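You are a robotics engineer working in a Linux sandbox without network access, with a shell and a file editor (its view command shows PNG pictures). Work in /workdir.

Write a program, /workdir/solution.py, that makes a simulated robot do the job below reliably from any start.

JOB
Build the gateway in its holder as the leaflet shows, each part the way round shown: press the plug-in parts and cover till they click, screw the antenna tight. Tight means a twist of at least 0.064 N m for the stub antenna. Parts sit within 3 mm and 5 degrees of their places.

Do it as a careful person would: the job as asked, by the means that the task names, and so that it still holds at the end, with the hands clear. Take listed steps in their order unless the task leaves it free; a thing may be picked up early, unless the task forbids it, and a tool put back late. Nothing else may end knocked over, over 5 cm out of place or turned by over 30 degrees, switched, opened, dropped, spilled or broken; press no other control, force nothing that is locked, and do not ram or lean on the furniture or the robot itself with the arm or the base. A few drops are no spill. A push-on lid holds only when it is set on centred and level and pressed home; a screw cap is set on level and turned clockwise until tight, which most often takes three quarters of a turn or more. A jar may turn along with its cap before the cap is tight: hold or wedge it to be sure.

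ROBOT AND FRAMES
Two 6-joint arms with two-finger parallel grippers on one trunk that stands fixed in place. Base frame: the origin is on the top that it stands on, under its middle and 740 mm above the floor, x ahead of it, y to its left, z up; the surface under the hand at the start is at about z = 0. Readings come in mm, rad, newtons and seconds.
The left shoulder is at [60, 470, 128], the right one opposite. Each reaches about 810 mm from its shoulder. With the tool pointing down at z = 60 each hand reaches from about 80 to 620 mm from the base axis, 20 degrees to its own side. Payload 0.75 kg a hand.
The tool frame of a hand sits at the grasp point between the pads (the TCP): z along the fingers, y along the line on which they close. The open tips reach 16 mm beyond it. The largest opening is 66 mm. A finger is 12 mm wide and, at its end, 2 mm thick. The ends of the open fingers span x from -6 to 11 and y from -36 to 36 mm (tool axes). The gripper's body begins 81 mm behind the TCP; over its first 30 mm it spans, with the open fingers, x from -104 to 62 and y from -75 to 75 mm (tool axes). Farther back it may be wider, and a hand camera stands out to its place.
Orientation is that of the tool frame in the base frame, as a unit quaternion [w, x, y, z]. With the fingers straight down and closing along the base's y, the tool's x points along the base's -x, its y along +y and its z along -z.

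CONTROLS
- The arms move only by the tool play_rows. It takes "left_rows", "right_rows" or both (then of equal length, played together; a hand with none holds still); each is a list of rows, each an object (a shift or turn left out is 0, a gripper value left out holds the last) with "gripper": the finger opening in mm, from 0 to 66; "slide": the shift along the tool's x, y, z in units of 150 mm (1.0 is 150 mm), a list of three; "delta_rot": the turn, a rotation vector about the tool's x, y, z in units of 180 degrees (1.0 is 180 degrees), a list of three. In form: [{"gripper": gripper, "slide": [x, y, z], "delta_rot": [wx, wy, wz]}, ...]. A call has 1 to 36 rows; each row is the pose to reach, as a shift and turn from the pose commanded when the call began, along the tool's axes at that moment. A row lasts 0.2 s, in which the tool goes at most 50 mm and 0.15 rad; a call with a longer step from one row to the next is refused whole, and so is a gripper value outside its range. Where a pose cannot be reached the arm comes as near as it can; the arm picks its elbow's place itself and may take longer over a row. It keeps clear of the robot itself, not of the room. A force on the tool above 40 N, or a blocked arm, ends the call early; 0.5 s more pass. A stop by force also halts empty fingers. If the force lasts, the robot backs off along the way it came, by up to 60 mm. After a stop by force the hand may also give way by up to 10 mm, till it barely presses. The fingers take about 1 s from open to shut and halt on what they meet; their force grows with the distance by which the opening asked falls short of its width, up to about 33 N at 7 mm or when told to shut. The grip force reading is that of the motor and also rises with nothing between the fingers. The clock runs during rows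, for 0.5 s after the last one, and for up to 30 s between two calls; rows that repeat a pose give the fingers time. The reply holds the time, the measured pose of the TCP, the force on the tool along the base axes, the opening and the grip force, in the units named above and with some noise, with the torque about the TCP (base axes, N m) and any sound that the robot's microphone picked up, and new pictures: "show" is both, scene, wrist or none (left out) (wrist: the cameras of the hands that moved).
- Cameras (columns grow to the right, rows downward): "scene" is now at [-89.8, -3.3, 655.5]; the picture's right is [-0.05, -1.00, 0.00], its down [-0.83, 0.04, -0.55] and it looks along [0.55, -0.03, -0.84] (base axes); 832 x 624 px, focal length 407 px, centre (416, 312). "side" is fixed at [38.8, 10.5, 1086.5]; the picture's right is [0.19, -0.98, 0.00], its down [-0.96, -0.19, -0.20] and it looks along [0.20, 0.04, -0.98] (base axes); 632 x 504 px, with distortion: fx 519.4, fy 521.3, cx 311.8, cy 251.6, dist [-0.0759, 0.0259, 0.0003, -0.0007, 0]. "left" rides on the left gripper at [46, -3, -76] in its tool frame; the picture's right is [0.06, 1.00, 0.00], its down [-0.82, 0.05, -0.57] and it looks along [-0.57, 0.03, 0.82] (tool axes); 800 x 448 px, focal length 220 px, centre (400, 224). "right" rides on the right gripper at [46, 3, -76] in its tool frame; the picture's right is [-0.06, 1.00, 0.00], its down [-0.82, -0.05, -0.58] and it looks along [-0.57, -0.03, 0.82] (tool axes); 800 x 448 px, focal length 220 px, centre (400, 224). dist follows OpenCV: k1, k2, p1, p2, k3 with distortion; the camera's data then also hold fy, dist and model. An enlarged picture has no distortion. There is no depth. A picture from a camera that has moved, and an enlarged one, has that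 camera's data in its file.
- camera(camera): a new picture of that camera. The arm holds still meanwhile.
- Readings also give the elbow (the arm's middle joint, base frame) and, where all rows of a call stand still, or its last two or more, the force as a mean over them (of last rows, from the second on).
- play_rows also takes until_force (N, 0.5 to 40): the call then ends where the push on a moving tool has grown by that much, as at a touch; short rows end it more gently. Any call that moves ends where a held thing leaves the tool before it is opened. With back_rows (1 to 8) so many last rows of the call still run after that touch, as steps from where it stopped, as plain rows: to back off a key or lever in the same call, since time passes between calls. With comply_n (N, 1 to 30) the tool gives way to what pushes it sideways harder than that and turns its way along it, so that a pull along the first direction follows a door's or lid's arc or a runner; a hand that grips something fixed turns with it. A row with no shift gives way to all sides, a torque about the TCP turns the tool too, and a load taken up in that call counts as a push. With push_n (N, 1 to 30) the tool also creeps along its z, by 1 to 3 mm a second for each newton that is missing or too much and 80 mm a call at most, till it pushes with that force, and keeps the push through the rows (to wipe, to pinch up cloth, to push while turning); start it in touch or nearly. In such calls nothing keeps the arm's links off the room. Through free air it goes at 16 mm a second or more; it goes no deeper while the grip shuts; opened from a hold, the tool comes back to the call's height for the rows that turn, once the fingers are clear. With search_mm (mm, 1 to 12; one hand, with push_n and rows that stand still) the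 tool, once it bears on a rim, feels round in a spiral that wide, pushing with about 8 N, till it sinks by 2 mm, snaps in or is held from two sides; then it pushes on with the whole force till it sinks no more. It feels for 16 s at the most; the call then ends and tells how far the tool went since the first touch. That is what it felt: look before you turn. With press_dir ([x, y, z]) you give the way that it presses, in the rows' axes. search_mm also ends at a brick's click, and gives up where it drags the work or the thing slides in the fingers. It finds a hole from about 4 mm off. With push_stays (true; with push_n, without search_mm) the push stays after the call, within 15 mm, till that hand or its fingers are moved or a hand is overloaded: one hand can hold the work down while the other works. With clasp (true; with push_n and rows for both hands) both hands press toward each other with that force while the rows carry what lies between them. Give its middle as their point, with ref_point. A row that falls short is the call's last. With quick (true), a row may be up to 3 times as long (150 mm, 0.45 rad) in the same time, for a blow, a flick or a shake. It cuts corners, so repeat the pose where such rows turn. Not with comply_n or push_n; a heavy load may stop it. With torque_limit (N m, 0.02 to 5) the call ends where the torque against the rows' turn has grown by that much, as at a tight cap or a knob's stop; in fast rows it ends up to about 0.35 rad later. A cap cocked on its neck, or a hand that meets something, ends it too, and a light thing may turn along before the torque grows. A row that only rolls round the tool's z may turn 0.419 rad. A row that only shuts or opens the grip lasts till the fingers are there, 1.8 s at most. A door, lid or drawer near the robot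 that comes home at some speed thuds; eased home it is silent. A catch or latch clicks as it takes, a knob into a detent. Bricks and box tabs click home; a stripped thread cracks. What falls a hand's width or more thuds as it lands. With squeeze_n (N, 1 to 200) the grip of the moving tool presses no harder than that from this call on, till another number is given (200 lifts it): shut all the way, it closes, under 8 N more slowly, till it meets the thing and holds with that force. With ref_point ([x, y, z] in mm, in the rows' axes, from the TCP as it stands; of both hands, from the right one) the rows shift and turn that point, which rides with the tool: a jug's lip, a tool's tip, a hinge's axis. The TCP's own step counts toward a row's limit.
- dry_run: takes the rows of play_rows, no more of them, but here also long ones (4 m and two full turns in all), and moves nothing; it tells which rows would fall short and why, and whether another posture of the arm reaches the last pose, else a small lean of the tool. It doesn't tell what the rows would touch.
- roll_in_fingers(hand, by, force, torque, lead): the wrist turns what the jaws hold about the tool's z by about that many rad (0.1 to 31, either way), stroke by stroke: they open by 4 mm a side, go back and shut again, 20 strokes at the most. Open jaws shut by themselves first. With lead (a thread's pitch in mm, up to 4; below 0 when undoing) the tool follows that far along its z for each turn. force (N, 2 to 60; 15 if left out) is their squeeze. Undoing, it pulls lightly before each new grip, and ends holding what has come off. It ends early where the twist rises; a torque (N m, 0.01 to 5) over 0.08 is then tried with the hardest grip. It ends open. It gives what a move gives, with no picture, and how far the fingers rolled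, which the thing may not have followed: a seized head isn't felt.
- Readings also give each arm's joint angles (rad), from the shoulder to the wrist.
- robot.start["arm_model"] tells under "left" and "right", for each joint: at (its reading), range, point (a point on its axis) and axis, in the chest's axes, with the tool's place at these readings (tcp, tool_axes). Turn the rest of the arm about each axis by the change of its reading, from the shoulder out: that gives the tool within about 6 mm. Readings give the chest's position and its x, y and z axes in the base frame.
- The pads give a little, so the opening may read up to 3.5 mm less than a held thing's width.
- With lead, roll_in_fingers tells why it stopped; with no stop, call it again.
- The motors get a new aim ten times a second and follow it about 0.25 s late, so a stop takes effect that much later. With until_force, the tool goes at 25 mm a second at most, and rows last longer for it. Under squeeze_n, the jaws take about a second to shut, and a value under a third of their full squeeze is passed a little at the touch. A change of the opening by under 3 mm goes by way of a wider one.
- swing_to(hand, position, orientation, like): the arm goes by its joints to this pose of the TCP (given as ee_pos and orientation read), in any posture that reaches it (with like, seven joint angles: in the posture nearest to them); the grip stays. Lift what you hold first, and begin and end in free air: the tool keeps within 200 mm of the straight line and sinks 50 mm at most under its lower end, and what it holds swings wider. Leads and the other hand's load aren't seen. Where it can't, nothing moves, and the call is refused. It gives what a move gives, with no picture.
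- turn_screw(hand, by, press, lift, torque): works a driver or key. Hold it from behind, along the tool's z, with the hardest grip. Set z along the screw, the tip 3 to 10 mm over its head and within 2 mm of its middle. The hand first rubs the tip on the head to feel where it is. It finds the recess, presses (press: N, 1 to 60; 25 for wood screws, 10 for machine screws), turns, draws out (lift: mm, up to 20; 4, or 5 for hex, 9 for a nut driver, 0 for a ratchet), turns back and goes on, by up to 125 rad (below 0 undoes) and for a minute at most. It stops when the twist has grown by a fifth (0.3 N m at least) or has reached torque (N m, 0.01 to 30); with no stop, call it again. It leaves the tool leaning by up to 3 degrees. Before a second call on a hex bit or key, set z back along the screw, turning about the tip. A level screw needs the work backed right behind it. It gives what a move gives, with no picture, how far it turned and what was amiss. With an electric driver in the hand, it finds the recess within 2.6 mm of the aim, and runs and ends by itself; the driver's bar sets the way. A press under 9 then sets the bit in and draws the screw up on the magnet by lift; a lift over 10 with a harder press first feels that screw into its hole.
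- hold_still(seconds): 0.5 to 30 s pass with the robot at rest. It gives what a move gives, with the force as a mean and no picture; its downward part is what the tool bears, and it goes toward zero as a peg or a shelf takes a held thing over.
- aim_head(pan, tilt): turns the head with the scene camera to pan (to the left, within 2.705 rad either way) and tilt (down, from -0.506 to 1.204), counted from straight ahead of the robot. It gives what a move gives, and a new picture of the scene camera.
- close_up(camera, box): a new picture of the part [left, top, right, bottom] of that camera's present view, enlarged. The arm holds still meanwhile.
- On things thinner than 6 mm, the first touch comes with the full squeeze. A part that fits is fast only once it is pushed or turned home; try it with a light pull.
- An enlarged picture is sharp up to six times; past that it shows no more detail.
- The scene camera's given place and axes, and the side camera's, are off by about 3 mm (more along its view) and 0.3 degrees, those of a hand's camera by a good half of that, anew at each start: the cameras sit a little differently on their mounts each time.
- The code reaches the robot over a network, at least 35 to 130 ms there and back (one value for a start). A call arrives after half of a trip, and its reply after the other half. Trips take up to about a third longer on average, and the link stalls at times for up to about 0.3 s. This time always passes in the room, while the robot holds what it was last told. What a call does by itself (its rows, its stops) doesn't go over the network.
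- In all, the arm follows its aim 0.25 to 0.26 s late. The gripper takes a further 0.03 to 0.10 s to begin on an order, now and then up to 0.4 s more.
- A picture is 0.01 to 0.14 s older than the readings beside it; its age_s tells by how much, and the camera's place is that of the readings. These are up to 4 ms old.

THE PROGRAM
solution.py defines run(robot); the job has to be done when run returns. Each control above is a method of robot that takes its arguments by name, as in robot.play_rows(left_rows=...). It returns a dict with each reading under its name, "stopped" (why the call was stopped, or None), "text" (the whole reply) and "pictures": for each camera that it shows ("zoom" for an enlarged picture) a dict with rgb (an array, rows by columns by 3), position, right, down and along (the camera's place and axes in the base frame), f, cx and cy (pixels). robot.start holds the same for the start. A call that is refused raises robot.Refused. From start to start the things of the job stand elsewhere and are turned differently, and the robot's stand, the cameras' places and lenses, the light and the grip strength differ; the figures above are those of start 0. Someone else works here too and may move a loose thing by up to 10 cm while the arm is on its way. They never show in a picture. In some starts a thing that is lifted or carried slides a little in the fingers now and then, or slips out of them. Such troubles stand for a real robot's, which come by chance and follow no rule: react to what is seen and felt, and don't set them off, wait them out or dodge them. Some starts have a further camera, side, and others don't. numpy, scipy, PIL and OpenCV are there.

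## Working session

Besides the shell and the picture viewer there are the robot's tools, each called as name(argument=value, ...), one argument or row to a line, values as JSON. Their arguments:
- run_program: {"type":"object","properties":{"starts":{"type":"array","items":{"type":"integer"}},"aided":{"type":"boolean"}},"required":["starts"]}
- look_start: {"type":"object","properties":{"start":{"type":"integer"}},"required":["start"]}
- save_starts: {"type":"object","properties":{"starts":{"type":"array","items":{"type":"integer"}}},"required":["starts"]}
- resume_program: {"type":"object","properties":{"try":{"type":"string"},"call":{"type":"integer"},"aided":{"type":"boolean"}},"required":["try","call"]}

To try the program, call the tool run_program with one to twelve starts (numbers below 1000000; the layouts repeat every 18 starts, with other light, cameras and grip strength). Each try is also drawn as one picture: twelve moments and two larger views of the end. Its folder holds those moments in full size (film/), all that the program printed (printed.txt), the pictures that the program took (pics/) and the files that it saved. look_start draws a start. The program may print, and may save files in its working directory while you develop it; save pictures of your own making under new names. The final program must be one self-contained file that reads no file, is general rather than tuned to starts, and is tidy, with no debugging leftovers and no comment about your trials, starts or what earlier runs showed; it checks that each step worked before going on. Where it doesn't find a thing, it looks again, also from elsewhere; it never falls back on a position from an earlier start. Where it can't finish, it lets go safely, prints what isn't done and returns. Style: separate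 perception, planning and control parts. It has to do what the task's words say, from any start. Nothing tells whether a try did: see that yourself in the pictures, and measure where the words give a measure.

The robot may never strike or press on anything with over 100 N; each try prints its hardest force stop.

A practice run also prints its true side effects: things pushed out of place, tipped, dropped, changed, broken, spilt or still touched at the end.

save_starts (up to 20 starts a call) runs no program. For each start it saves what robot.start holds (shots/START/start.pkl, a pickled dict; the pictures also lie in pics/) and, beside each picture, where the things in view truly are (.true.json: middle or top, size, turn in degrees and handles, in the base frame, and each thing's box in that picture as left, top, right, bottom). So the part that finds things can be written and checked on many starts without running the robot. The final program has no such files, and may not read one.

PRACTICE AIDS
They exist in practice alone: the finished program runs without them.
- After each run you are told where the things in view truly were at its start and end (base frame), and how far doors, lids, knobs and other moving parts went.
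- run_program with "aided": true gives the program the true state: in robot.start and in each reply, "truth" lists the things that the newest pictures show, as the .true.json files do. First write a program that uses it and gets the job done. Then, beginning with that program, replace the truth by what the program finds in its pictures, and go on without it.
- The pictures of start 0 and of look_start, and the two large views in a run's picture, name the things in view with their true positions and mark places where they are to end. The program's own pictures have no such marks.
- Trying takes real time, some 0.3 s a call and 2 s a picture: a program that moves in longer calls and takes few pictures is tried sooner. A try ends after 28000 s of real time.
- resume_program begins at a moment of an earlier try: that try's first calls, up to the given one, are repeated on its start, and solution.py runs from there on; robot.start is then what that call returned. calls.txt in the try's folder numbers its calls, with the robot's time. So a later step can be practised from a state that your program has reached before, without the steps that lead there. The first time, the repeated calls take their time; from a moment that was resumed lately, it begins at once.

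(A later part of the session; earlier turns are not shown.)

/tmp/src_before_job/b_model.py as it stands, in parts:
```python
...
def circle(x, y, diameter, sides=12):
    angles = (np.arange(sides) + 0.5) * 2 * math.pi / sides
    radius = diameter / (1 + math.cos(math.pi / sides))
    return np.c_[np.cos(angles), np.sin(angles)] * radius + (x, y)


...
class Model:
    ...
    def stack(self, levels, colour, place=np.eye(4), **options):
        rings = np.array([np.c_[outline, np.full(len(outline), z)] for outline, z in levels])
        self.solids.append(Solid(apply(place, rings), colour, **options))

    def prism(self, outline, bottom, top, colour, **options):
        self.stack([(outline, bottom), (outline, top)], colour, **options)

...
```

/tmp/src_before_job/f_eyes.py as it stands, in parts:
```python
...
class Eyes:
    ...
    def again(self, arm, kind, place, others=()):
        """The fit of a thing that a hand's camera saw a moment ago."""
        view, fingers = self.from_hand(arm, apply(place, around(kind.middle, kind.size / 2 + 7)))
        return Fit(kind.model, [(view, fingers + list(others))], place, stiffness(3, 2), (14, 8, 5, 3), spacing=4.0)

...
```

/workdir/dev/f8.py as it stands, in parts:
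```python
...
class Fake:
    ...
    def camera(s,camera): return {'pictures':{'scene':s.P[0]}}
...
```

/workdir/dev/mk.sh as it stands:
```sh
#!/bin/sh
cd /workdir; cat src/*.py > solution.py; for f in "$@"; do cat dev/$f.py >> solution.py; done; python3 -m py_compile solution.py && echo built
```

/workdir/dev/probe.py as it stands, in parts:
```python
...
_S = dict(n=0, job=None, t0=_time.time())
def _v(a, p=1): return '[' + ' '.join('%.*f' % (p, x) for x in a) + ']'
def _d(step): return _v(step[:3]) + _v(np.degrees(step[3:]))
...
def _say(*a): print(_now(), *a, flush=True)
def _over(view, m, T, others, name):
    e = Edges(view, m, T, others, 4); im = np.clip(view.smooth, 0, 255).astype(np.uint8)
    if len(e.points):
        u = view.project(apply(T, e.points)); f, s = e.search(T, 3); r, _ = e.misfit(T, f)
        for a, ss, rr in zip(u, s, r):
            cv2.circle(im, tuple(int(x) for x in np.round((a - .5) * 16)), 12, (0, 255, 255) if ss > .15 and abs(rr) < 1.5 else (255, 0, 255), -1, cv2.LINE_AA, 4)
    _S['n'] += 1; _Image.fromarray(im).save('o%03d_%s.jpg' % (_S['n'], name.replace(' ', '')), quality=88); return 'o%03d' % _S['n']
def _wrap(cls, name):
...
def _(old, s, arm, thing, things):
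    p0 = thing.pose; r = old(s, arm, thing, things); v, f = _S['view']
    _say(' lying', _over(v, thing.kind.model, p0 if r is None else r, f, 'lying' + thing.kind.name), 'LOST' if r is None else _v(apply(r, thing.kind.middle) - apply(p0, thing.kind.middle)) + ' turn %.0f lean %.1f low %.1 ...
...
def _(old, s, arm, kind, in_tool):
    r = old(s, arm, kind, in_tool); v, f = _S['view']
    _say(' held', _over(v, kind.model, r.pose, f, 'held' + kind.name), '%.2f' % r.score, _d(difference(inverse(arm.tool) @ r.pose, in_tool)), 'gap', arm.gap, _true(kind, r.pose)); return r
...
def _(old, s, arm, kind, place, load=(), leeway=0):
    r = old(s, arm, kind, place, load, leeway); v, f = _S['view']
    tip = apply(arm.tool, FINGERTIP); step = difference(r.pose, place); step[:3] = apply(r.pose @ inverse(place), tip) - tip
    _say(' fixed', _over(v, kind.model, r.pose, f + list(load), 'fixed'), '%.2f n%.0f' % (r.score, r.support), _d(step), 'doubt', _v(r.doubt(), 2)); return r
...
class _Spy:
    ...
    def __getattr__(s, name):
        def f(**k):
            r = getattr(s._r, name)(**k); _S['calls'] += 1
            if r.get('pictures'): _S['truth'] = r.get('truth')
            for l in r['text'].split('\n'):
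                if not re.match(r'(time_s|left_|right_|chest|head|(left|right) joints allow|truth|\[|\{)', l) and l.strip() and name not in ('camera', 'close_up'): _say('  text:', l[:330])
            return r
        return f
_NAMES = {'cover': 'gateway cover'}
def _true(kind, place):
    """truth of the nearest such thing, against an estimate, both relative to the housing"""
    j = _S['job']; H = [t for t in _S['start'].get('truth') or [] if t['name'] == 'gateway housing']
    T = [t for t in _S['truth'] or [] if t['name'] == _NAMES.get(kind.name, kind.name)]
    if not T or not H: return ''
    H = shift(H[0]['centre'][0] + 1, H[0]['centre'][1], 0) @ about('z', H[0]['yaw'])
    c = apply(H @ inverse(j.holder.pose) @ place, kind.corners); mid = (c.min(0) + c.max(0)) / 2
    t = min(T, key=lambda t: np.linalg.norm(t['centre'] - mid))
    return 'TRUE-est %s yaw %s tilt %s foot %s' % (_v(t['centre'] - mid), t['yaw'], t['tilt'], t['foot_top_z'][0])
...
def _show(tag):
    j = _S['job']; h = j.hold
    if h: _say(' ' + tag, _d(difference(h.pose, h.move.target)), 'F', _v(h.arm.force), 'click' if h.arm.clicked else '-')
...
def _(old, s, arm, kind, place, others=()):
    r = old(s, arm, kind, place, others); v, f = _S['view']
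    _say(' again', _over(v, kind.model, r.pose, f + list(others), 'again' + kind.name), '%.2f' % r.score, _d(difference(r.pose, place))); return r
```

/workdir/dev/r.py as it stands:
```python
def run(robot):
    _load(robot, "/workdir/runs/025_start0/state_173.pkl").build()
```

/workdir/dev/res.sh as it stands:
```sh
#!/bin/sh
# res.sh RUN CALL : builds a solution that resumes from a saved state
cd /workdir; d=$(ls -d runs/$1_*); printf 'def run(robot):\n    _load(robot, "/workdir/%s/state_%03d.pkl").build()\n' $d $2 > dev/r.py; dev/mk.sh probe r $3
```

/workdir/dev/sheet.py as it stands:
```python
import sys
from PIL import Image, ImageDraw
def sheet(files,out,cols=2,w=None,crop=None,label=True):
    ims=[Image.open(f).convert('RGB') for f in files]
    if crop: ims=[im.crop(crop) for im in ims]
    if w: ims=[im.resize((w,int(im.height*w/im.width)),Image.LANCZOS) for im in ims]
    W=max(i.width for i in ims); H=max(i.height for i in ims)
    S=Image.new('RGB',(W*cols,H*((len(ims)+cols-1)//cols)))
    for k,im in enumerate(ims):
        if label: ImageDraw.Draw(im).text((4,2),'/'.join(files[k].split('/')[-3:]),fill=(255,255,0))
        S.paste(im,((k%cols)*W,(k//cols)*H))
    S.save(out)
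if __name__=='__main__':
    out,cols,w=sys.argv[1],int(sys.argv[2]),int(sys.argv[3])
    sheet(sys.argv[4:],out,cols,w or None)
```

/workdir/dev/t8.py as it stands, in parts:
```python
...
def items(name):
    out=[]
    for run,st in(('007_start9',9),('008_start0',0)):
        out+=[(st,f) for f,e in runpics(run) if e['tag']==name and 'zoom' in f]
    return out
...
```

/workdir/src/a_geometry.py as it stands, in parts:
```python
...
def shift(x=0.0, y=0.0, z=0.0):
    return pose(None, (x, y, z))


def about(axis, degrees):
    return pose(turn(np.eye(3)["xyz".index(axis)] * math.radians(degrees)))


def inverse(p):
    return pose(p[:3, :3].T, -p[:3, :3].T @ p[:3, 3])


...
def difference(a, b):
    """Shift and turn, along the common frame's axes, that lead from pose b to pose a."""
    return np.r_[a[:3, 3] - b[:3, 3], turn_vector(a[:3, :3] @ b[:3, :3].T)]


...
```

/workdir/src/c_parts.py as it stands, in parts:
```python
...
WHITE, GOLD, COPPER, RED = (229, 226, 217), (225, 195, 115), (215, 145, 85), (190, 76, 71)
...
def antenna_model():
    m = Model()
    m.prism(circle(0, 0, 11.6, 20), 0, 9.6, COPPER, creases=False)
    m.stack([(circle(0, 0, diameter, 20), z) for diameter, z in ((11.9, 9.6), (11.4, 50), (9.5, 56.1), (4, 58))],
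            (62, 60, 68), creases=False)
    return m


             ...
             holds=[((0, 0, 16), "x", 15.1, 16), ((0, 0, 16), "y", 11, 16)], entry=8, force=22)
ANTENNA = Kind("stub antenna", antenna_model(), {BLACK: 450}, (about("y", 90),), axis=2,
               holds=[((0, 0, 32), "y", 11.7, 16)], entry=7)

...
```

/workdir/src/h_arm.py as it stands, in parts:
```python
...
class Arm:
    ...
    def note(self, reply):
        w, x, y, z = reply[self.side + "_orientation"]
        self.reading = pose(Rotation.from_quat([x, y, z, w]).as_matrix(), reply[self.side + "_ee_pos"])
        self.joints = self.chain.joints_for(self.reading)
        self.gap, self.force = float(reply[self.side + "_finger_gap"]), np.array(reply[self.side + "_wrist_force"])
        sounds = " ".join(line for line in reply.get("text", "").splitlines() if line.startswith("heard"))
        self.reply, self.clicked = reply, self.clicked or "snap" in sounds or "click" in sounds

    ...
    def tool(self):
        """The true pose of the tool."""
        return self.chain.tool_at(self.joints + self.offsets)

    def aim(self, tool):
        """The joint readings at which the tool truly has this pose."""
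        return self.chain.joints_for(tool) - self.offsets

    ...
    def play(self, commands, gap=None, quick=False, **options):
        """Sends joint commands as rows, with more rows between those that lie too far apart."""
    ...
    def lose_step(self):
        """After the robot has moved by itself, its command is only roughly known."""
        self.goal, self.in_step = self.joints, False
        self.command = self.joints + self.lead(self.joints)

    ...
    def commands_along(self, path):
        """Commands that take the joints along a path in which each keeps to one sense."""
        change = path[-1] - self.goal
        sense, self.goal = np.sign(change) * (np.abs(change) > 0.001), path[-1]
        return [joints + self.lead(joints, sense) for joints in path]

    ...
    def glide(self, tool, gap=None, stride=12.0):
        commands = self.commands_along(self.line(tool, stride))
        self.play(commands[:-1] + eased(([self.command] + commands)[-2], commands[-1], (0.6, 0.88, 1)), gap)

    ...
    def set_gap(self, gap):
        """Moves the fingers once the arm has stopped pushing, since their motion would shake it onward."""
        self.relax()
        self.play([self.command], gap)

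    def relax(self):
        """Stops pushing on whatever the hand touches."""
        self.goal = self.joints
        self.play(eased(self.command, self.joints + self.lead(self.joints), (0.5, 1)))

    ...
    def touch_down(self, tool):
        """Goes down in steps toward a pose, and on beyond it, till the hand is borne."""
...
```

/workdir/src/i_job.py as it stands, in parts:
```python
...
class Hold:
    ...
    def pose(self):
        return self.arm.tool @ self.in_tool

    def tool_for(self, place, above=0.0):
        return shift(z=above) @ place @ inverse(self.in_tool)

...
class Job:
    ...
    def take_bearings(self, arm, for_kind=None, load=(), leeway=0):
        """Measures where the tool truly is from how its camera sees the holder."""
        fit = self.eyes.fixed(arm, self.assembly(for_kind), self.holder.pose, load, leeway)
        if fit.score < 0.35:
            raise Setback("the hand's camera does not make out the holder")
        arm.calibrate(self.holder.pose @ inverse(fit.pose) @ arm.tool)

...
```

View /workdir/view/a.png

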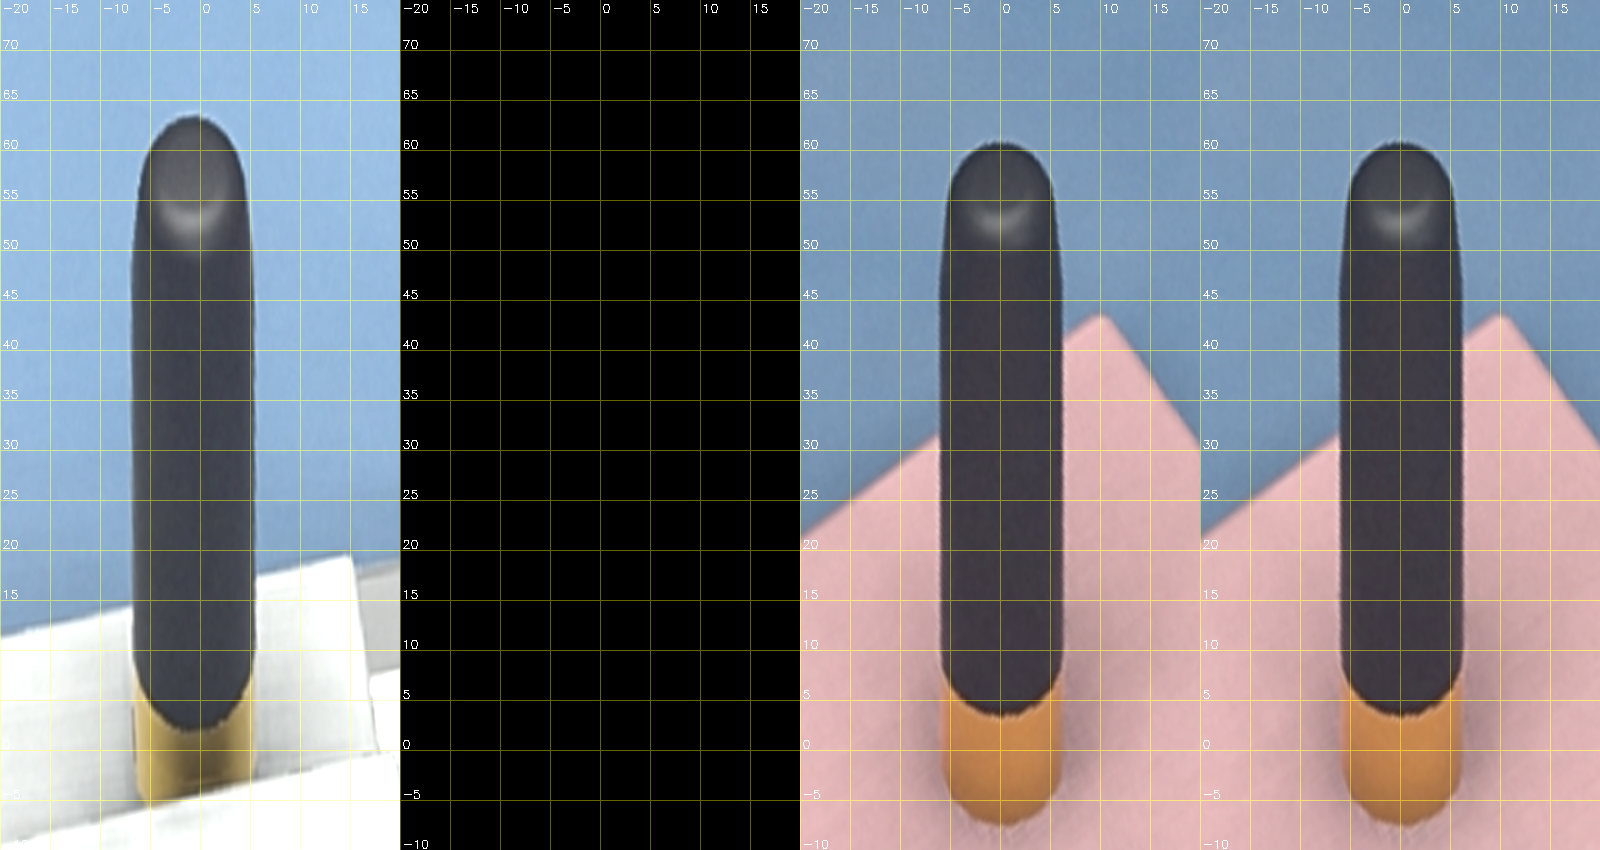

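```bash
cd /workdir; python3 - <<'EOF'
import json,glob
for t in json.load(open(glob.glob('shots/0/pics/*scene*.true.json')[0]))['things']:
    if t['name'] in('stub antenna','gateway cover','gateway housing'): print(t)
p='src/c_parts.py'; s=open(p).read()
s=s.replace('''    m.prism(circle(0, 0, 11.6, 20), 0, 9.6, COPPER, creases=False)
    m.stack([(circle(0, 0, diameter, 20), z) for diameter, z in ((11.9, 9.6), (11.4, 50), (9.5, 56.1), (4, 58))],
            (62, 60, 68), creases=False)
''','''    m.prism(circle(0, 0, 11.9, 20), 0, 10.7, COPPER, creases=False)
    profile = ((12, 10.7), (12, 46), (11.4, 51.5), (10, 56), (8.4, 57.4), (5.2, 58))
    m.stack([(circle(0, 0, diameter, 20), z) for diameter, z in profile], (62, 60, 68), creases=False)
''').replace('"y", 11.7, 16)','"y", 12, 16)')
open(p,'w').write(s)
p='dev/probe.py'; s=open(p).read()
s=s.replace("if r.get('pictures'): _S['truth'] = r.get('truth')","if r.get('pictures'): _S['truth'] = r.get('truth'); _S['npic'] = _S.get('npic', 0) + 1")
s=s.replace('''    _S['n'] += 1; _Image''','''    j = _S['job']; arm = min(j.arms, key=lambda a: np.linalg.norm(a.tool[:3, 3] - view.pose[:3, 3]))
    _S.setdefault('rec', []).append(dict(n=_S['n'] + 1, name=name, pic=_S['npic'], cam=view.pose, side=arm.side, balance=j.eyes.balance[arm.side], tool=arm.tool, gap=arm.gap, pose=T, prior=_S.pop('prior', None),
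        things=[(t.pose, t.fitted) for t in j.things], hold=j.hold and (j.hold.kind.name, j.hold.in_tool), truth=_S['truth'], offsets=arm.offsets, joints=arm.joints))
    _pickle.dump(_S['rec'], open('rec.pkl', 'wb'))
    _S['n'] += 1; _Image''')
s=s.replace("p0 = thing.pose; r =","p0 = _S['prior'] = thing.pose; r =")
s=s.replace("    r = old(s, arm, kind, in_tool); v","    _S['prior'] = arm.tool @ in_tool; r = old(s, arm, kind, in_tool); v")
s=s.replace("    r = old(s, arm, kind, place, load","    _S['prior'] = place; r = old(s, arm, kind, place, load")
s=s.replace("    r = old(s, arm, kind, place, others)","    _S['prior'] = place; r = old(s, arm, kind, place, others)")
s=s.replace("'%.2f' % r.score, _d(difference(r.pose, place))); return r","'%.2f' % r.score, _d(difference(r.pose, place)), _true(kind, r.pose) if r.pose[2, 3] > 14 else ''); return r")
s=s.replace("l[:330])","l[:260])")
open(p,'w').write(s)
EOF
cat > dev/x7.py <<'EOF'
def _tr(tag, arm):
    _S['job'].robot.camera(camera='scene')
    t=[t for t in _S['truth'] if t['name']=='stub antenna'][0]
    _say(tag, {k:v for k,v in t.items() if k not in ('name','box','size')}, 'tool', _v(arm.tool[:3,3]), 'q', _v(arm.joints,3), 'F', _v(arm.force), _v(arm.reply[arm.side+'_torque'],2), 'gap', arm.gap)
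def _mf(s, hold, seat):
    arm=hold.arm; _say(list(arm.reply.keys())); _tr('hover',arm)
    for h in (6,4,2,0,-2):
        arm.glide(hold.tool_for(seat,h),stride=3); _show('down %d'%h); _tr('down',arm)
    arm.relax(); _tr('relaxed',arm)
    for i in range(4):
        arm.note(s.robot.roll_in_fingers(hand=arm.side, by=3, force=12, torque=0.075, lead=0.7)); arm.lose_step(); _tr('rolled',arm)
    raise SystemExit
Job.make_fast=_mf
EOF
dev/res.sh 026 269 x7
```

```text
{'name': 'gateway cover', 'centre': [366.0, 261.0, 19.0], 'size': [160.0, 90.0, 38.0], 'yaw': 9.0, 'tilt': 0, 'foot_top_z': [0.0, 38.0], 'box': [243, 263, 297, 347]}
{'name': 'stub antenna', 'centre': [371.0, -360.0, 35.0], 'size': [12.0, 12.0, 58.0], 'yaw': -92.0, 'tilt': 0, 'foot_top_z': [6.0, 64.0], 'box': [584, 271, 601, 294]}
{'name': 'gateway housing', 'centre': [279.0, 0.0, 16.0], 'size': [160.0, 92.0, 16.0], 'yaw': -90.0, 'tilt': 0, 'foot_top_z': [8.0, 24.0], 'box': [363, 314, 454, 362]}
built
```

resume_program(
  try="026_start0",
  call=269,
  aided=true,
)

```text
start 0: the program ran to its end; ended at 685 s after 40 calls; force stops 0; side effects: none; picture: runs/027_start0/film.png
truly, at the start (base frame, mm): main board middle [116.0, 268.0, 16.0], turned -177.0 degrees; radio module middle [247.0, -271.0, 13.0], turned 177.0 degrees; input module middle [424.0, -56.0, 7.0], turned -85.0 degrees; relay middle [458.0, -233.0, 8.0], turned 176.0 degrees; relay middle [411.0, 48.0, 8.0], turned 66.0 degrees; backup cell middle [413.0, 101.0, 7.0], turned 47.0 degrees; gateway cover middle [366.0, 261.0, 19.0], turned 9.0 degrees; signal terminal middle [449.0, -4.0, 13.0], turned -156.0 degrees; power terminal middle [150.0, -278.0, 13.0], turned 110.0 degrees; stub antenna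 middle [371.0, -360.0, 35.0], turned -92.0 degrees; gateway housing middle [279.0, 0.0, 16.0], turned -90.0 degrees; gateway leaflet middle [613.0, 55.0, 133.0], turned -96.0 degrees; kitting mat middle [299.0, -282.0, 8.0], turned -92.0 degrees
truly, at the end (base frame, mm): main board middle [281.0, -1.0, 33.0], turned -90.0 degrees; radio module middle [277.0, 46.0, 27.0], turned -90.0 degrees; input module middle [277.0, -48.0, 27.0], turned -90.0 degrees; relay middle [310.0, -29.0, 28.0], turned 90.0 degrees; relay middle [310.0, 7.0, 28.0], turned -90.0 degrees; backup cell middle [310.0, 44.0, 27.0], turned -90.0 degrees; gateway cover middle [280.0, 0.0, 35.0], turned -90.0 degrees; signal terminal middle [250.0, 39.0, 33.0], turned -90.0 degrees; power terminal middle [250.0, -31.0, 33.0], turned -90.0 degrees; stub antenna middle [313.0, -62.0, 72.0], turned 170.0 degrees; gateway housing middle [279.0, 0.0, 16.0], turned -90.0 degrees; kitting mat middle [299.0, -282.0, 8.0], turned -92.0 degrees; gateway leaflet middle [613.0, 55.0, 133.0], turned -96.0 degrees
] -
437.3 down {'centre': [312.0, -61.0, 72.0], 'yaw': -8.0, 'tilt': 0, 'foot_top_z': [43.0, 101.0]} tool [309.8 -66.6 92.7] q [1.017 0.688 1.124 -0.018 1.362 1.544] F [0.0 0.2 5.1] [-0.15 0.04 -0.02] gap 11.0
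438.6  down 2 [-0.2 0.2 3.7][-0.1 0.1 0.0] F [0.9 2.0 9.5] -
438.6 down {'centre': [313.0, -61.0, 72.0], 'yaw': -8.0, 'tilt': 0, 'foot_top_z': [43.0, 101.0]} tool [310.3 -65.8 92.5] q [1.017 0.690 1.121 -0.020 1.360 1.545] F [0.9 2.0 9.5] [-0.30 0.07 0.03] gap 11.0
440.0  down 0 [-0.1 0.6 3.6][0.1 0.1 0.0] F [1.8 2.5 12.4] -
440.0 down {'centre': [313.0, -60.0, 72.0], 'yaw': -8.0, 'tilt': 0, 'foot_top_z': [43.0, 101.0]} tool [310.4 -65.6 92.4] q [1.017 0.688 1.125 -0.019 1.355 1.545] F [1.8 2.5 12.4] [-0.30 0.14 -0.02] gap 11.0
441.4  down -2 [0.1 0.9 3.6][0.3 -0.1 0.0] F [1.0 1.9 13.5] -
441.4 down {'centre': [313.0, -60.0, 72.0], 'yaw': -8.0, 'tilt': 0, 'foot_top_z': [43.0, 101.0]} tool [310.5 -65.4 92.4] q [1.017 0.685 1.128 -0.019 1.349 1.545] F [1.0 1.9 13.5] [-0.28 0.14 -0.02] gap 11.0
442.6 relaxed {'centre': [313.0, -60.0, 72.0], 'yaw': -8.0, 'tilt': 0, 'foot_top_z': [43.0, 101.0]} tool [310.5 -65.4 92.5] q [1.017 0.685 1.128 -0.019 1.349 1.545] F [1.6 2.5 2.1] [-0.01 0.03 -0.03] gap 11.0
442.6   text: fingers rolled: 3.002
442.6   text: strokes: 2
464.9 rolled {'centre': [312.0, -61.0, 72.0], 'yaw': -179.0, 'tilt': 0, 'foot_top_z': [43.0, 101.0]} tool [308.8 -67.3 89.9] q [1.019 0.684 1.140 -0.022 1.346 2.453] F [-1.2 -1.8 -1.1] [0.06 0.05 0.05] gap 39.5
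464.9   text: fingers rolled: 0.035
464.9   text: strokes: 3
464.9   text: stopped: the arm has no room for the strokes
561.8 rolled {'centre': [311.0, -62.0, 72.0], 'yaw': -179.0, 'tilt': 0, 'foot_top_z': [43.0, 101.0]} tool [309.9 -67.3 68.9] q [1.009 0.713 1.164 -0.002 1.300 3.060] F [-2.7 -3.9 -0.2] [0.15 -0.08 -0.03] gap 11.7
561.8   text: fingers rolled: 0.035
561.8   text: strokes: 3
561.8   text: stopped: the arm has no room for the strokes
612.0 rolled {'centre': [313.0, -62.0, 72.0], 'yaw': -179.0, 'tilt': 0, 'foot_top_z': [43.0, 101.0]} tool [310.3 -69.2 69.1] q [0.999 0.712 1.166 0.015 1.305 3.059] F [0.6 3.2 2.3] [-0.20 -0.08 0.02] gap 11.7
612.0   text: fingers rolled: 0.192
612.0   text: strokes: 2
612.0   text: stopped: the twist at the wrist rose to the torque asked for
685.1 rolled {'centre': [313.0, -62.0, 72.0], 'yaw': 170.0, 'tilt': 0, 'foot_top_z': [43.0, 101.0]} tool [307.5 -69.2 69.5] q [1.000 0.725 1.144 0.026 1.343 0.176] F [1.0 2.7 0.9] [-0.12 0.03 -0.03] gap 65.6
```

```bash
cd /workdir; cut -c1-300 runs/027_start0/printed.txt | head -24; R=runs/027_start0; ls $R/film; python3 dev/sheet.py view/a.png 3 600 $R/o00[12358]* $R/o006*
```

```text
401.4 STATE 269
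401.4 plan stub antenna [370 -364 5] right w12 open28 tilt0 seat cost 0.0 1.2s
408.8  lying o001 [-5.0 5.2 0.2] turn 2 lean 0.3 low 4.8
408.8 plan stub antenna [366 -360 5] right w12 open28 tilt0 seat cost 0.1 1.2s
412.6  settle x1 [0.2 -1.3 0.3][-0.1 -0.2 0.0]
412.6  again o002 0.94 [0.2 0.2 1.9][-0.3 0.2 -0.0] 
415.8  settle x2 [0.2 -0.8 1.0][0.2 -0.1 -0.2]
420.0  gripped off by [0.5 0.0 -0.3] gap 11.0
426.2  held o003 0.87 [-0.3 0.1 -0.1][-0.1 -0.2 -0.2] gap 11.0 TRUE-est [1.8 -2.4 -3.4] yaw -7.0 tilt 1 foot 71.0
426.2  fixed o004 0.81 n179 [-0.3 2.3 0.0][0.5 -0.0 -0.1] doubt [0.30 0.33]
429.3  settle x1 [-1.1 0.0 -2.3][-0.2 0.1 0.2]
429.3  held o005 0.86 [-0.0 0.0 0.2][-0.0 0.1 -0.1] gap 11.0 TRUE-est [1.1 0.1 -3.5] yaw -7.0 tilt 1 foot 45.0
429.3  fixed o006 0.78 n206 [0.1 -0.0 1.3][0.1 -0.1 -0.1] doubt [0.22 0.24]
434.4  settle x3 [-0.5 -0.1 0.3][-0.1 -0.0 0.1]
434.4 ['stopped', 'text', 'time_s', 'left_ee_pos', 'left_orientation', 'left_wrist_force', 'left_torque', 'left_finger_gap', 'left_finger_force', 'left_joint angles', 'left_elbow', 'right_ee_pos', 'right_orientation', 'right_wrist_force', 'right_torque', 'right_finger_gap', 'right_finger_force', 'ri
434.4 hover {'centre': [313.0, -61.0, 78.0], 'yaw': -8.0, 'tilt': 1, 'foot_top_z': [49.0, 107.0]} tool [309.9 -66.2 99.1] q [1.018 0.680 1.114 -0.021 1.375 1.546] F [0.2 0.6 2.6] [-0.14 0.02 0.08] gap 11.0
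435.9  down 6 [-0.9 -0.6 4.0][-0.2 0.3 0.0] F [-1.6 -1.7 2.1] -
435.9 down {'centre': [312.0, -61.0, 72.0], 'yaw': -8.0, 'tilt': 0, 'foot_top_z': [43.0, 101.0]} tool [309.8 -66.6 92.8] q [1.017 0.688 1.123 -0.018 1.363 1.544] F [-1.6 -1.7 2.1] [-0.10 -0.05 -0.01] gap 11.0
437.3  down 4 [-0.9 -0.6 3.9][-0.2 0.3 0.0] F [0.0 0.2 5.1] -
437.3 down {'centre': [312.0, -61.0, 72.0], 'yaw': -8.0, 'tilt': 0, 'foot_top_z': [43.0, 101.0]} tool [309.8 -66.6 92.7] q [1.017 0.688 1.124 -0.018 1.362 1.544] F [0.0 0.2 5.1] [-0.15 0.04 -0.02] gap 11.0
438.6  down 2 [-0.2 0.2 3.7][-0.1 0.1 0.0] F [0.9 2.0 9.5] -
438.6 down {'centre': [313.0, -61.0, 72.0], 'yaw': -8.0, 'tilt': 0, 'foot_top_z': [43.0, 101.0]} tool [310.3 -65.8 92.5] q [1.017 0.690 1.121 -0.020 1.360 1.545] F [0.9 2.0 9.5] [-0.30 0.07 0.03] gap 11.0
440.0  down 0 [-0.1 0.6 3.6][0.1 0.1 0.0] F [1.8 2.5 12.4] -
440.0 down {'centre': [313.0, -60.0, 72.0], 'yaw': -8.0, 'tilt': 0, 'foot_top_z': [43.0, 101.0]} tool [310.4 -65.6 92.4] q [1.017 0.688 1.125 -0.019 1.355 1.545] F [1.8 2.5 12.4] [-0.30 0.14 -0.02] gap 11.0
00_256s.png
01_286s.png
02_321s.png
03_384s.png
04_431s.png
05_436s.png
06_439s.png
07_442s.png
08_465s.png
09_612s.png
10_685s.png
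11_685s.png
```

View /workdir/view/a.png

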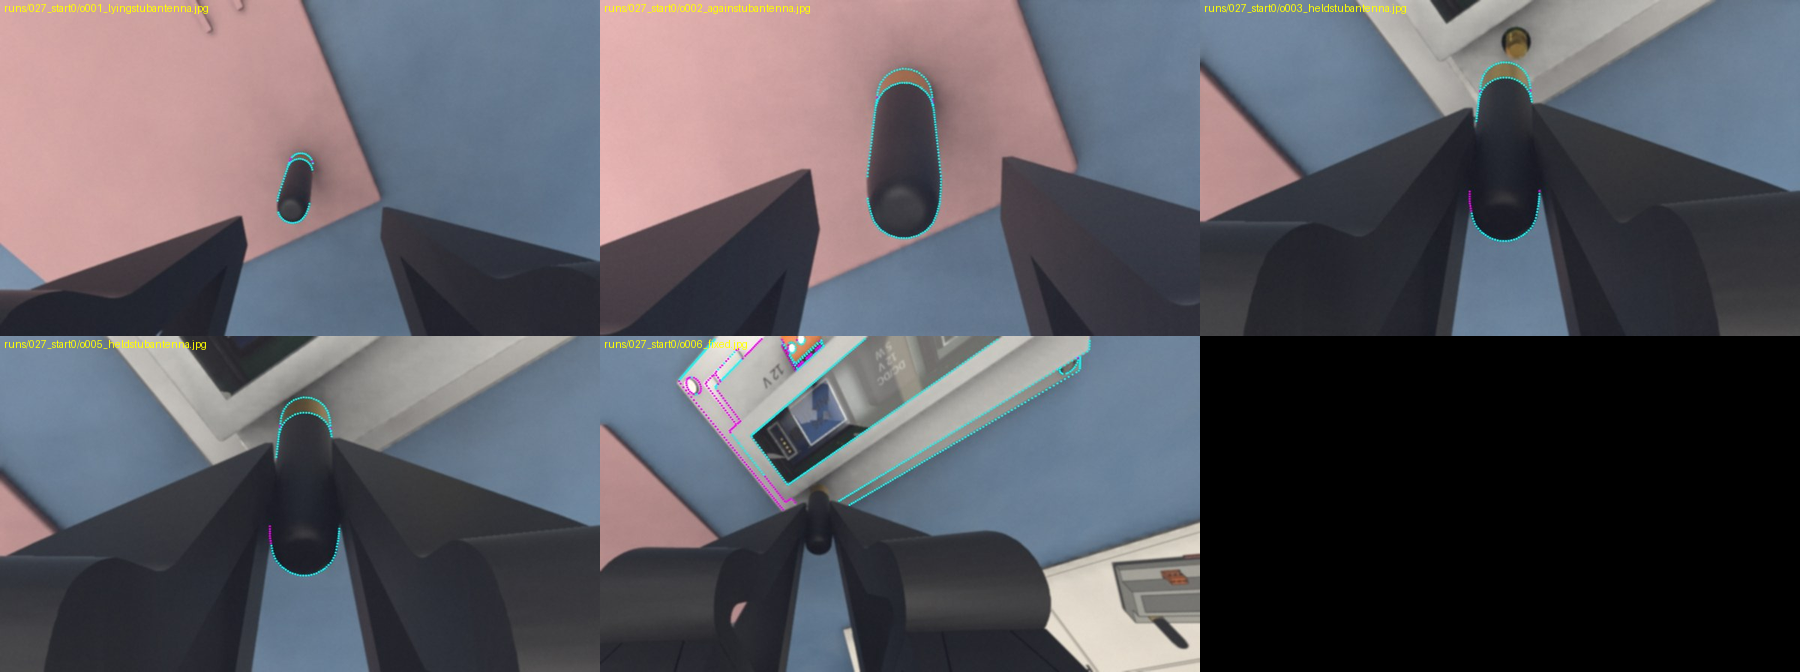

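```bash
cd /workdir; cat > dev/x7.py <<'EOF'
def _tr(tag, arm):
    _S['job'].robot.camera(camera='scene')
    t=[t for t in _S['truth'] if t['name']=='stub antenna'][0]
    _say(tag, t['centre'], t['yaw'], t['tilt'], 'roll %.3f lag %.1f'%(arm.joints[5],1000*(arm.command-arm.joints)[5]), 'F', _v(arm.force), _v(arm.reply[arm.side+'_torque'],2), 'gap', arm.gap, arm.reply[arm.side+'_finger_force'])
def _mf(s, hold, seat):
    arm=hold.arm
    arm.touch_down(hold.tool_for(seat)); arm.relax(); _tr('relaxed',arm)
    base=hold.pose; tool=arm.tool; q0=arm.joints[5]
    def at(q): return base@about('z',-math.degrees(q-q0))@inverse(base)@tool
    def to(q):
        path=[arm.aim(at(x)) for x in np.linspace(arm.goal[5],q,int(abs(q-arm.goal[5])/.13)+2)[1:]]
        arm.play([c for j in path for c in arm.commands_along([j])]+[arm.commands_along([path[-1]])[0]+np.sign(path[-1]-path[0]+1e-9)*np.array([0,0,0,0,0,.0045])]*2)
    for stroke in range(3):
        arm.set_gap(22); to(-2.6)
        if stroke<2:
            s.take_bearings(arm,ANTENNA); s.eyes.again(arm,ANTENNA,base)
        arm.set_gap(0)
        for q in np.arange(-2.2,2.7,.4): to(q); _tr('turn',arm)
    arm.set_gap(24); arm.glide(shift(z=25)@arm.tool); tool=arm.tool; q0=arm.joints[5]
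    for q in (2,.7,-.7,-2):
        to(q); s.take_bearings(arm,ANTENNA); s.eyes.again(arm,ANTENNA,base)
    raise SystemExit
Job.make_fast=_mf
EOF
dev/res.sh 026 269 x7
```

```text
built
```

resume_program(
  try="026_start0",
  call=269,
  aided=true,
)

```text
start 0: the program ran to its end; ended at 578 s after 138 calls; force stops 0; side effects: none; picture: runs/028_start0/film.png
truly, at the start (base frame, mm): main board middle [116.0, 268.0, 16.0], turned -177.0 degrees; radio module middle [247.0, -271.0, 13.0], turned 177.0 degrees; input module middle [424.0, -56.0, 7.0], turned -85.0 degrees; relay middle [458.0, -233.0, 8.0], turned 176.0 degrees; relay middle [411.0, 48.0, 8.0], turned 66.0 degrees; backup cell middle [413.0, 101.0, 7.0], turned 47.0 degrees; gateway cover middle [366.0, 261.0, 19.0], turned 9.0 degrees; signal terminal middle [449.0, -4.0, 13.0], turned -156.0 degrees; power terminal middle [150.0, -278.0, 13.0], turned 110.0 degrees; stub antenna middle [371.0, -360.0, 35.0], turned -92.0 degrees; gateway housing middle [279.0, 0.0, 16.0], turned -90.0 degrees; gateway leaflet middle [613.0, 55.0, 133.0], turned -96.0 degrees; kitting mat middle [299.0, -282.0, 8.0], turned -92.0 degrees
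truly, at the end (base frame, mm): main board middle [280.0, 0.0, 33.0], turned -90.0 degrees; radio module middle [277.0, 47.0, 27.0], turned -90.0 degrees; input module middle [276.0, -47.0, 27.0], turned -90.0 degrees; relay middle [309.0, -28.0, 28.0], turned 90.0 degrees; backup cell middle [309.0, 44.0, 27.0], turned -90.0 degrees; gateway cover middle [280.0, 0.0, 35.0], turned -90.0 degrees; signal terminal middle [249.0, 40.0, 33.0], turned -91.0 degrees; power terminal middle [249.0, -30.0, 33.0], turned -90.0 degrees; stub antenna middle [312.0, -61.0, 70.0], turned 180.0 degrees; gateway housing middle [279.0, 0.0, 16.0], turned -90.0 degrees; kitting mat middle [299.0, -282.0, 8.0], turned -92.0 degrees; gateway leaflet middle [613.0, 55.0, 133.0], turned -96.0 degrees
.1 0.9 -0.1] [0.04 0.03 0.11] gap 11.0 33.2
515.3 turn [311.0, -62.0, 72.0] 164.0 1 roll 1.806 lag 2.4 F [-1.0 0.4 -0.2] [0.01 0.06 0.12] gap 11.0 33.1
517.2 turn [311.0, -62.0, 72.0] 141.0 1 roll 2.201 lag 7.3 F [-0.3 1.1 0.1] [-0.01 0.06 0.12] gap 11.0 33.7
519.2 turn [311.0, -62.0, 72.0] 118.0 1 roll 2.606 lag 1.8 F [-1.5 -1.8 0.5] [-0.02 0.06 0.09] gap 11.0 33.5
535.3 turn [312.0, -62.0, 71.0] 95.0 0 roll -2.194 lag 1.9 F [1.5 1.6 -0.8] [-0.04 0.03 0.08] gap 10.9 33.0
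537.2 turn [312.0, -61.0, 71.0] 72.0 0 roll -1.793 lag 0.6 F [0.2 0.2 0.4] [0.01 -0.03 0.07] gap 10.9 32.8
539.2 turn [312.0, -62.0, 71.0] 49.0 0 roll -1.395 lag 3.2 F [0.3 1.1 -0.7] [-0.09 0.01 0.08] gap 10.9 32.8
541.2 turn [312.0, -61.0, 71.0] 26.0 0 roll -0.992 lag 1.2 F [0.5 0.1 0.0] [0.06 0.02 0.06] gap 10.9 32.8
543.1 turn [312.0, -62.0, 71.0] 3.0 0 roll -0.591 lag 0.7 F [-1.7 -3.9 -0.6] [0.13 -0.04 0.07] gap 10.9 32.6
545.1 turn [312.0, -61.0, 71.0] -20.0 0 roll -0.195 lag 4.9 F [1.2 0.9 -1.0] [-0.06 0.02 0.10] gap 10.9 32.9
547.0 turn [312.0, -62.0, 71.0] -42.0 0 roll 0.202 lag 7.8 F [-1.1 -1.3 -0.2] [0.08 -0.05 0.13] gap 10.9 33.4
549.0 turn [312.0, -62.0, 71.0] -65.0 0 roll 0.604 lag 5.4 F [0.3 1.1 0.0] [-0.08 0.06 0.06] gap 10.9 33.1
551.0 turn [312.0, -62.0, 71.0] -88.0 0 roll 1.009 lag 0.8 F [2.0 3.2 -0.1] [-0.03 0.07 0.04] gap 10.9 32.7
553.0 turn [311.0, -62.0, 71.0] -111.0 0 roll 1.403 lag 6.2 F [-2.5 -2.8 -0.5] [0.12 -0.10 0.11] gap 10.9 33.1
555.0 turn [311.0, -62.0, 71.0] -134.0 1 roll 1.807 lag 1.6 F [-0.2 0.3 0.1] [-0.02 0.05 0.06] gap 10.9 33.0
556.9 turn [311.0, -62.0, 71.0] -157.0 1 roll 2.203 lag 4.9 F [-1.3 -2.9 0.6] [0.02 0.01 0.07] gap 10.9 32.8
558.9 turn [311.0, -62.0, 71.0] -180.0 1 roll 2.604 lag 3.5 F [1.5 2.7 -0.2] [-0.14 0.00 0.08] gap 10.9 32.9
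565.2  fixed o011 0.71 n207 [-0.1 0.6 -1.1][-0.3 0.1 -0.1] doubt [0.44 0.37]
565.2  again o012 0.95 [-0.4 0.5 -1.3][0.3 0.0 0.4] TRUE-est [0.4 -0.5 -3.0] yaw 180.0 tilt 0 foot 41.0
568.9  fixed o013 0.72 n305 [0.5 0.4 0.3][0.5 0.1 -0.1] doubt [0.24 0.15]
568.9  again o014 0.93 [-0.9 -0.7 -0.8][0.0 -0.3 0.1] TRUE-est [1.0 0.6 -3.5] yaw 180.0 tilt 0 foot 41.0
573.0  fixed o015 0.69 n184 [-0.7 -0.2 0.2][0.0 -0.3 -0.0] doubt [0.32 0.26]
573.0  again o016 0.87 [0.5 -1.4 -0.6][0.4 0.4 0.7] TRUE-est [-0.7 1.6 -3.7] yaw 180.0 tilt 0 foot 41.0
576.9  fixed o017 0.70 n229 [0.0 -0.0 0.5][-0.4 0.0 0.1] doubt [0.24 0.18]
576.9  again o018 0.80 [0.8 -0.7 -2.0][0.1 0.6 -0.5] TRUE-est [-1.1 0.6 -2.2] yaw 180.0 tilt 0 foot 41.0
```

```bash
cd /workdir; cut -c1-200 runs/028_start0/printed.txt | sed -n 9,52p
```

```text
425.0  held o003 0.90 [-0.2 0.1 0.2][-0.1 -0.1 -0.2] gap 11.0 TRUE-est [1.7 -1.8 -3.0] yaw -8.0 tilt 1 foot 72.0
425.0  fixed o004 0.79 n181 [-0.3 2.2 0.2][0.6 -0.1 -0.2] doubt [0.30 0.32]
427.9  settle x1 [0.7 -0.5 -0.4][-0.2 0.1 0.1]
427.9  held o005 0.81 [-0.0 0.0 0.1][-0.0 0.0 -0.2] gap 11.0 TRUE-est [1.2 -0.4 -3.5] yaw -8.0 tilt 1 foot 48.0
427.9  fixed o006 0.78 n205 [0.1 -0.2 0.5][-0.0 -0.0 0.1] doubt [0.23 0.25]
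433.1  settle x3 [-0.3 0.4 -0.3][-0.2 0.3 -0.0]
438.7  touch [0.0 -0.1 4.2][0.0 -0.1 0.0] F [0.8 1.5 11.2]
439.8 relaxed [313.0, -61.0, 72.0] -8.0 0 roll 1.545 lag 1.2 F [1.5 3.3 1.7] [-0.10 0.06 0.04] gap 11.0 33.0
449.5  fixed o007 0.78 n333 [-0.6 -0.6 0.7][-0.3 -0.1 -0.1] doubt [0.25 0.23]
449.5  again o008 0.82 [1.5 0.3 -0.3][-0.3 0.7 -0.1] TRUE-est [-0.9 -0.6 -1.9] yaw -8.0 tilt 0 foot 43.0
454.4 turn [312.0, -61.0, 72.0] -30.0 0 roll -2.200 lag 7.0 F [0.7 0.3 0.1] [0.11 -0.07 0.04] gap 10.9 33.0
456.4 turn [312.0, -62.0, 72.0] -53.0 0 roll -1.798 lag 5.3 F [-1.2 -3.7 -0.9] [0.08 -0.05 0.04] gap 10.9 33.5
458.4 turn [312.0, -62.0, 72.0] -76.0 0 roll -1.393 lag 1.2 F [-0.8 -1.9 0.2] [0.05 0.00 0.11] gap 10.9 33.2
460.4 turn [312.0, -61.0, 72.0] -99.0 0 roll -0.998 lag 6.0 F [-0.4 0.5 0.7] [-0.11 -0.18 0.04] gap 10.9 32.9
462.3 turn [312.0, -61.0, 72.0] -122.0 0 roll -0.597 lag 5.8 F [1.7 2.4 -0.8] [-0.26 0.03 0.11] gap 10.9 33.2
464.3 turn [313.0, -61.0, 72.0] -145.0 0 roll -0.193 lag 2.4 F [-1.0 -1.7 0.0] [0.02 0.04 0.05] gap 10.9 32.8
466.3 turn [312.0, -62.0, 72.0] -168.0 0 roll 0.208 lag 1.1 F [-2.1 -3.4 -0.5] [0.12 -0.07 0.11] gap 10.9 33.1
468.4 turn [313.0, -62.0, 72.0] 170.0 0 roll 0.605 lag 4.6 F [-0.2 0.1 -0.8] [0.04 0.02 0.06] gap 10.9 33.1
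470.4 turn [312.0, -62.0, 72.0] 147.0 0 roll 1.003 lag 6.1 F [1.4 0.4 0.6] [-0.05 0.08 0.04] gap 10.9 32.8
472.4 turn [312.0, -62.0, 72.0] 124.0 0 roll 1.403 lag 5.8 F [0.2 -0.6 0.0] [-0.05 -0.03 0.09] gap 10.9 33.2
474.3 turn [312.0, -62.0, 72.0] 101.0 0 roll 1.805 lag 3.3 F [2.0 4.3 -0.7] [-0.10 0.10 0.08] gap 10.9 33.3
476.3 turn [311.0, -62.0, 72.0] 78.0 0 roll 2.207 lag 0.5 F [-0.4 -0.5 -0.3] [-0.03 -0.01 0.12] gap 10.9 33.4
478.3 turn [311.0, -62.0, 72.0] 55.0 0 roll 2.601 lag 6.2 F [-3.8 -5.3 -0.4] [0.05 -0.26 0.10] gap 10.9 32.9
490.4  fixed o009 0.78 n342 [-0.0 -0.4 0.0][-0.1 -0.0 0.0] doubt [0.23 0.22]
490.4  again o010 0.82 [0.7 -0.2 -1.1][-0.2 0.7 -0.0] TRUE-est [-1.1 -0.9 -2.1] yaw 55.0 tilt 0 foot 42.0
495.5 turn [312.0, -61.0, 71.0] 33.0 0 roll -2.197 lag 4.7 F [2.2 2.4 0.7] [-0.08 0.11 0.05] gap 11.0 33.3
497.4 turn [312.0, -62.0, 71.0] 10.0 0 roll -1.797 lag 5.1 F [1.6 2.6 0.0] [-0.13 0.12 0.08] gap 11.0 32.6
499.4 turn [312.0, -62.0, 71.0] -13.0 0 roll -1.397 lag 4.9 F [-2.2 -5.1 0.7] [0.06 -0.06 0.08] gap 11.0 33.1
501.4 turn [312.0, -61.0, 71.0] -36.0 0 roll -0.995 lag 3.7 F [1.0 0.8 -0.5] [-0.07 0.11 0.06] gap 11.0 33.2
503.4 turn [312.0, -62.0, 71.0] -59.0 0 roll -0.595 lag 4.7 F [0.0 -0.7 -0.3] [0.08 -0.02 0.09] gap 11.0 32.9
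505.3 turn [312.0, -62.0, 71.0] -82.0 0 roll -0.191 lag 0.4 F [2.1 2.0 0.5] [-0.11 0.10 0.08] gap 11.0 33.0
507.3 turn [312.0, -62.0, 71.0] -105.0 0 roll 0.207 lag 3.1 F [0.6 1.7 -0.6] [-0.04 0.02 0.11] gap 11.0 32.6
509.3 turn [311.0, -62.0, 72.0] -128.0 0 roll 0.603 lag 6.6 F [-3.8 -5.5 -0.3] [0.10 -0.12 0.07] gap 11.0 33.5
511.3 turn [311.0, -62.0, 72.0] -151.0 1 roll 1.006 lag 3.8 F [-0.6 -1.1 0.0] [-0.01 -0.02 0.06] gap 11.0 33.0
513.3 turn [311.0, -62.0, 72.0] -174.0 1 roll 1.408 lag 1.6 F [0.1 0.9 -0.1] [0.04 0.03 0.11] gap 11.0 33.2
515.3 turn [311.0, -62.0, 72.0] 164.0 1 roll 1.806 lag 2.4 F [-1.0 0.4 -0.2] [0.01 0.06 0.12] gap 11.0 33.1
517.2 turn [311.0, -62.0, 72.0] 141.0 1 roll 2.201 lag 7.3 F [-0.3 1.1 0.1] [-0.01 0.06 0.12] gap 11.0 33.7
519.2 turn [311.0, -62.0, 72.0] 118.0 1 roll 2.606 lag 1.8 F [-1.5 -1.8 0.5] [-0.02 0.06 0.09] gap 11.0 33.5
535.3 turn [312.0, -62.0, 71.0] 95.0 0 roll -2.194 lag 1.9 F [1.5 1.6 -0.8] [-0.04 0.03 0.08] gap 10.9 33.0
537.2 turn [312.0, -61.0, 71.0] 72.0 0 roll -1.793 lag 0.6 F [0.2 0.2 0.4] [0.01 -0.03 0.07] gap 10.9 32.8
539.2 turn [312.0, -62.0, 71.0] 49.0 0 roll -1.395 lag 3.2 F [0.3 1.1 -0.7] [-0.09 0.01 0.08] gap 10.9 32.8
541.2 turn [312.0, -61.0, 71.0] 26.0 0 roll -0.992 lag 1.2 F [0.5 0.1 0.0] [0.06 0.02 0.06] gap 10.9 32.8
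543.1 turn [312.0, -62.0, 71.0] 3.0 0 roll -0.591 lag 0.7 F [-1.7 -3.9 -0.6] [0.13 -0.04 0.07] gap 10.9 32.6
545.1 turn [312.0, -61.0, 71.0] -20.0 0 roll -0.195 lag 4.9 F [1.2 0.9 -1.0] [-0.06 0.02 0.10] gap 10.9 32.9
```

```bash
cd /workdir; cat > dev/x7.py <<'EOF'
def _tr(tag, arm):
    _S['job'].robot.camera(camera='scene')
    t=[t for t in _S['truth'] if t['name']=='stub antenna'][0]
    _say(tag, t['foot_top_z'][0], t['yaw'], t['tilt'], 'roll %.3f lag %.1f'%(arm.joints[5],1000*(arm.command-arm.joints)[5]), 'F', _v(arm.force,0), arm.reply[arm.side+'_torque'][2], arm.reply[arm.side+'_finger_force'])
def _mf(s, hold, seat):
    arm=hold.arm
    arm.touch_down(hold.tool_for(seat)); arm.relax(); _tr('relaxed',arm)
    base=hold.pose; tool=arm.tool; q0=arm.joints[5]; total=0
    def at(q): return shift(z=-total*.12)@base@about('z',-math.degrees(q-q0))@inverse(base)@tool
    def to(q):
        path=[arm.aim(at(x)) for x in np.linspace(arm.goal[5],q,int(abs(q-arm.goal[5])/.13)+2)[1:]]
        c=[c for j in path for c in arm.commands_along([j])]; arm.play(c+c[-1:])
    for stroke in range(7):
        arm.set_gap(22); to(-2.6)
        if stroke<4: arm.relax(); arm.play([arm.command],0,squeeze_n=8)
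        else: arm.relax(); arm.play([arm.command],0,squeeze_n=(16,33,33)[stroke-4])
        for q in np.arange(-2.2,2.7,.4) if stroke>2 else (2.6,): to(q); _tr('turn',arm)
        total+=5.2*(stroke<4)
    arm.set_gap(24); arm.glide(shift(z=25)@arm.tool)
    raise SystemExit
Job.make_fast=_mf
EOF
dev/res.sh 026 269 x7
```

```text
built
```

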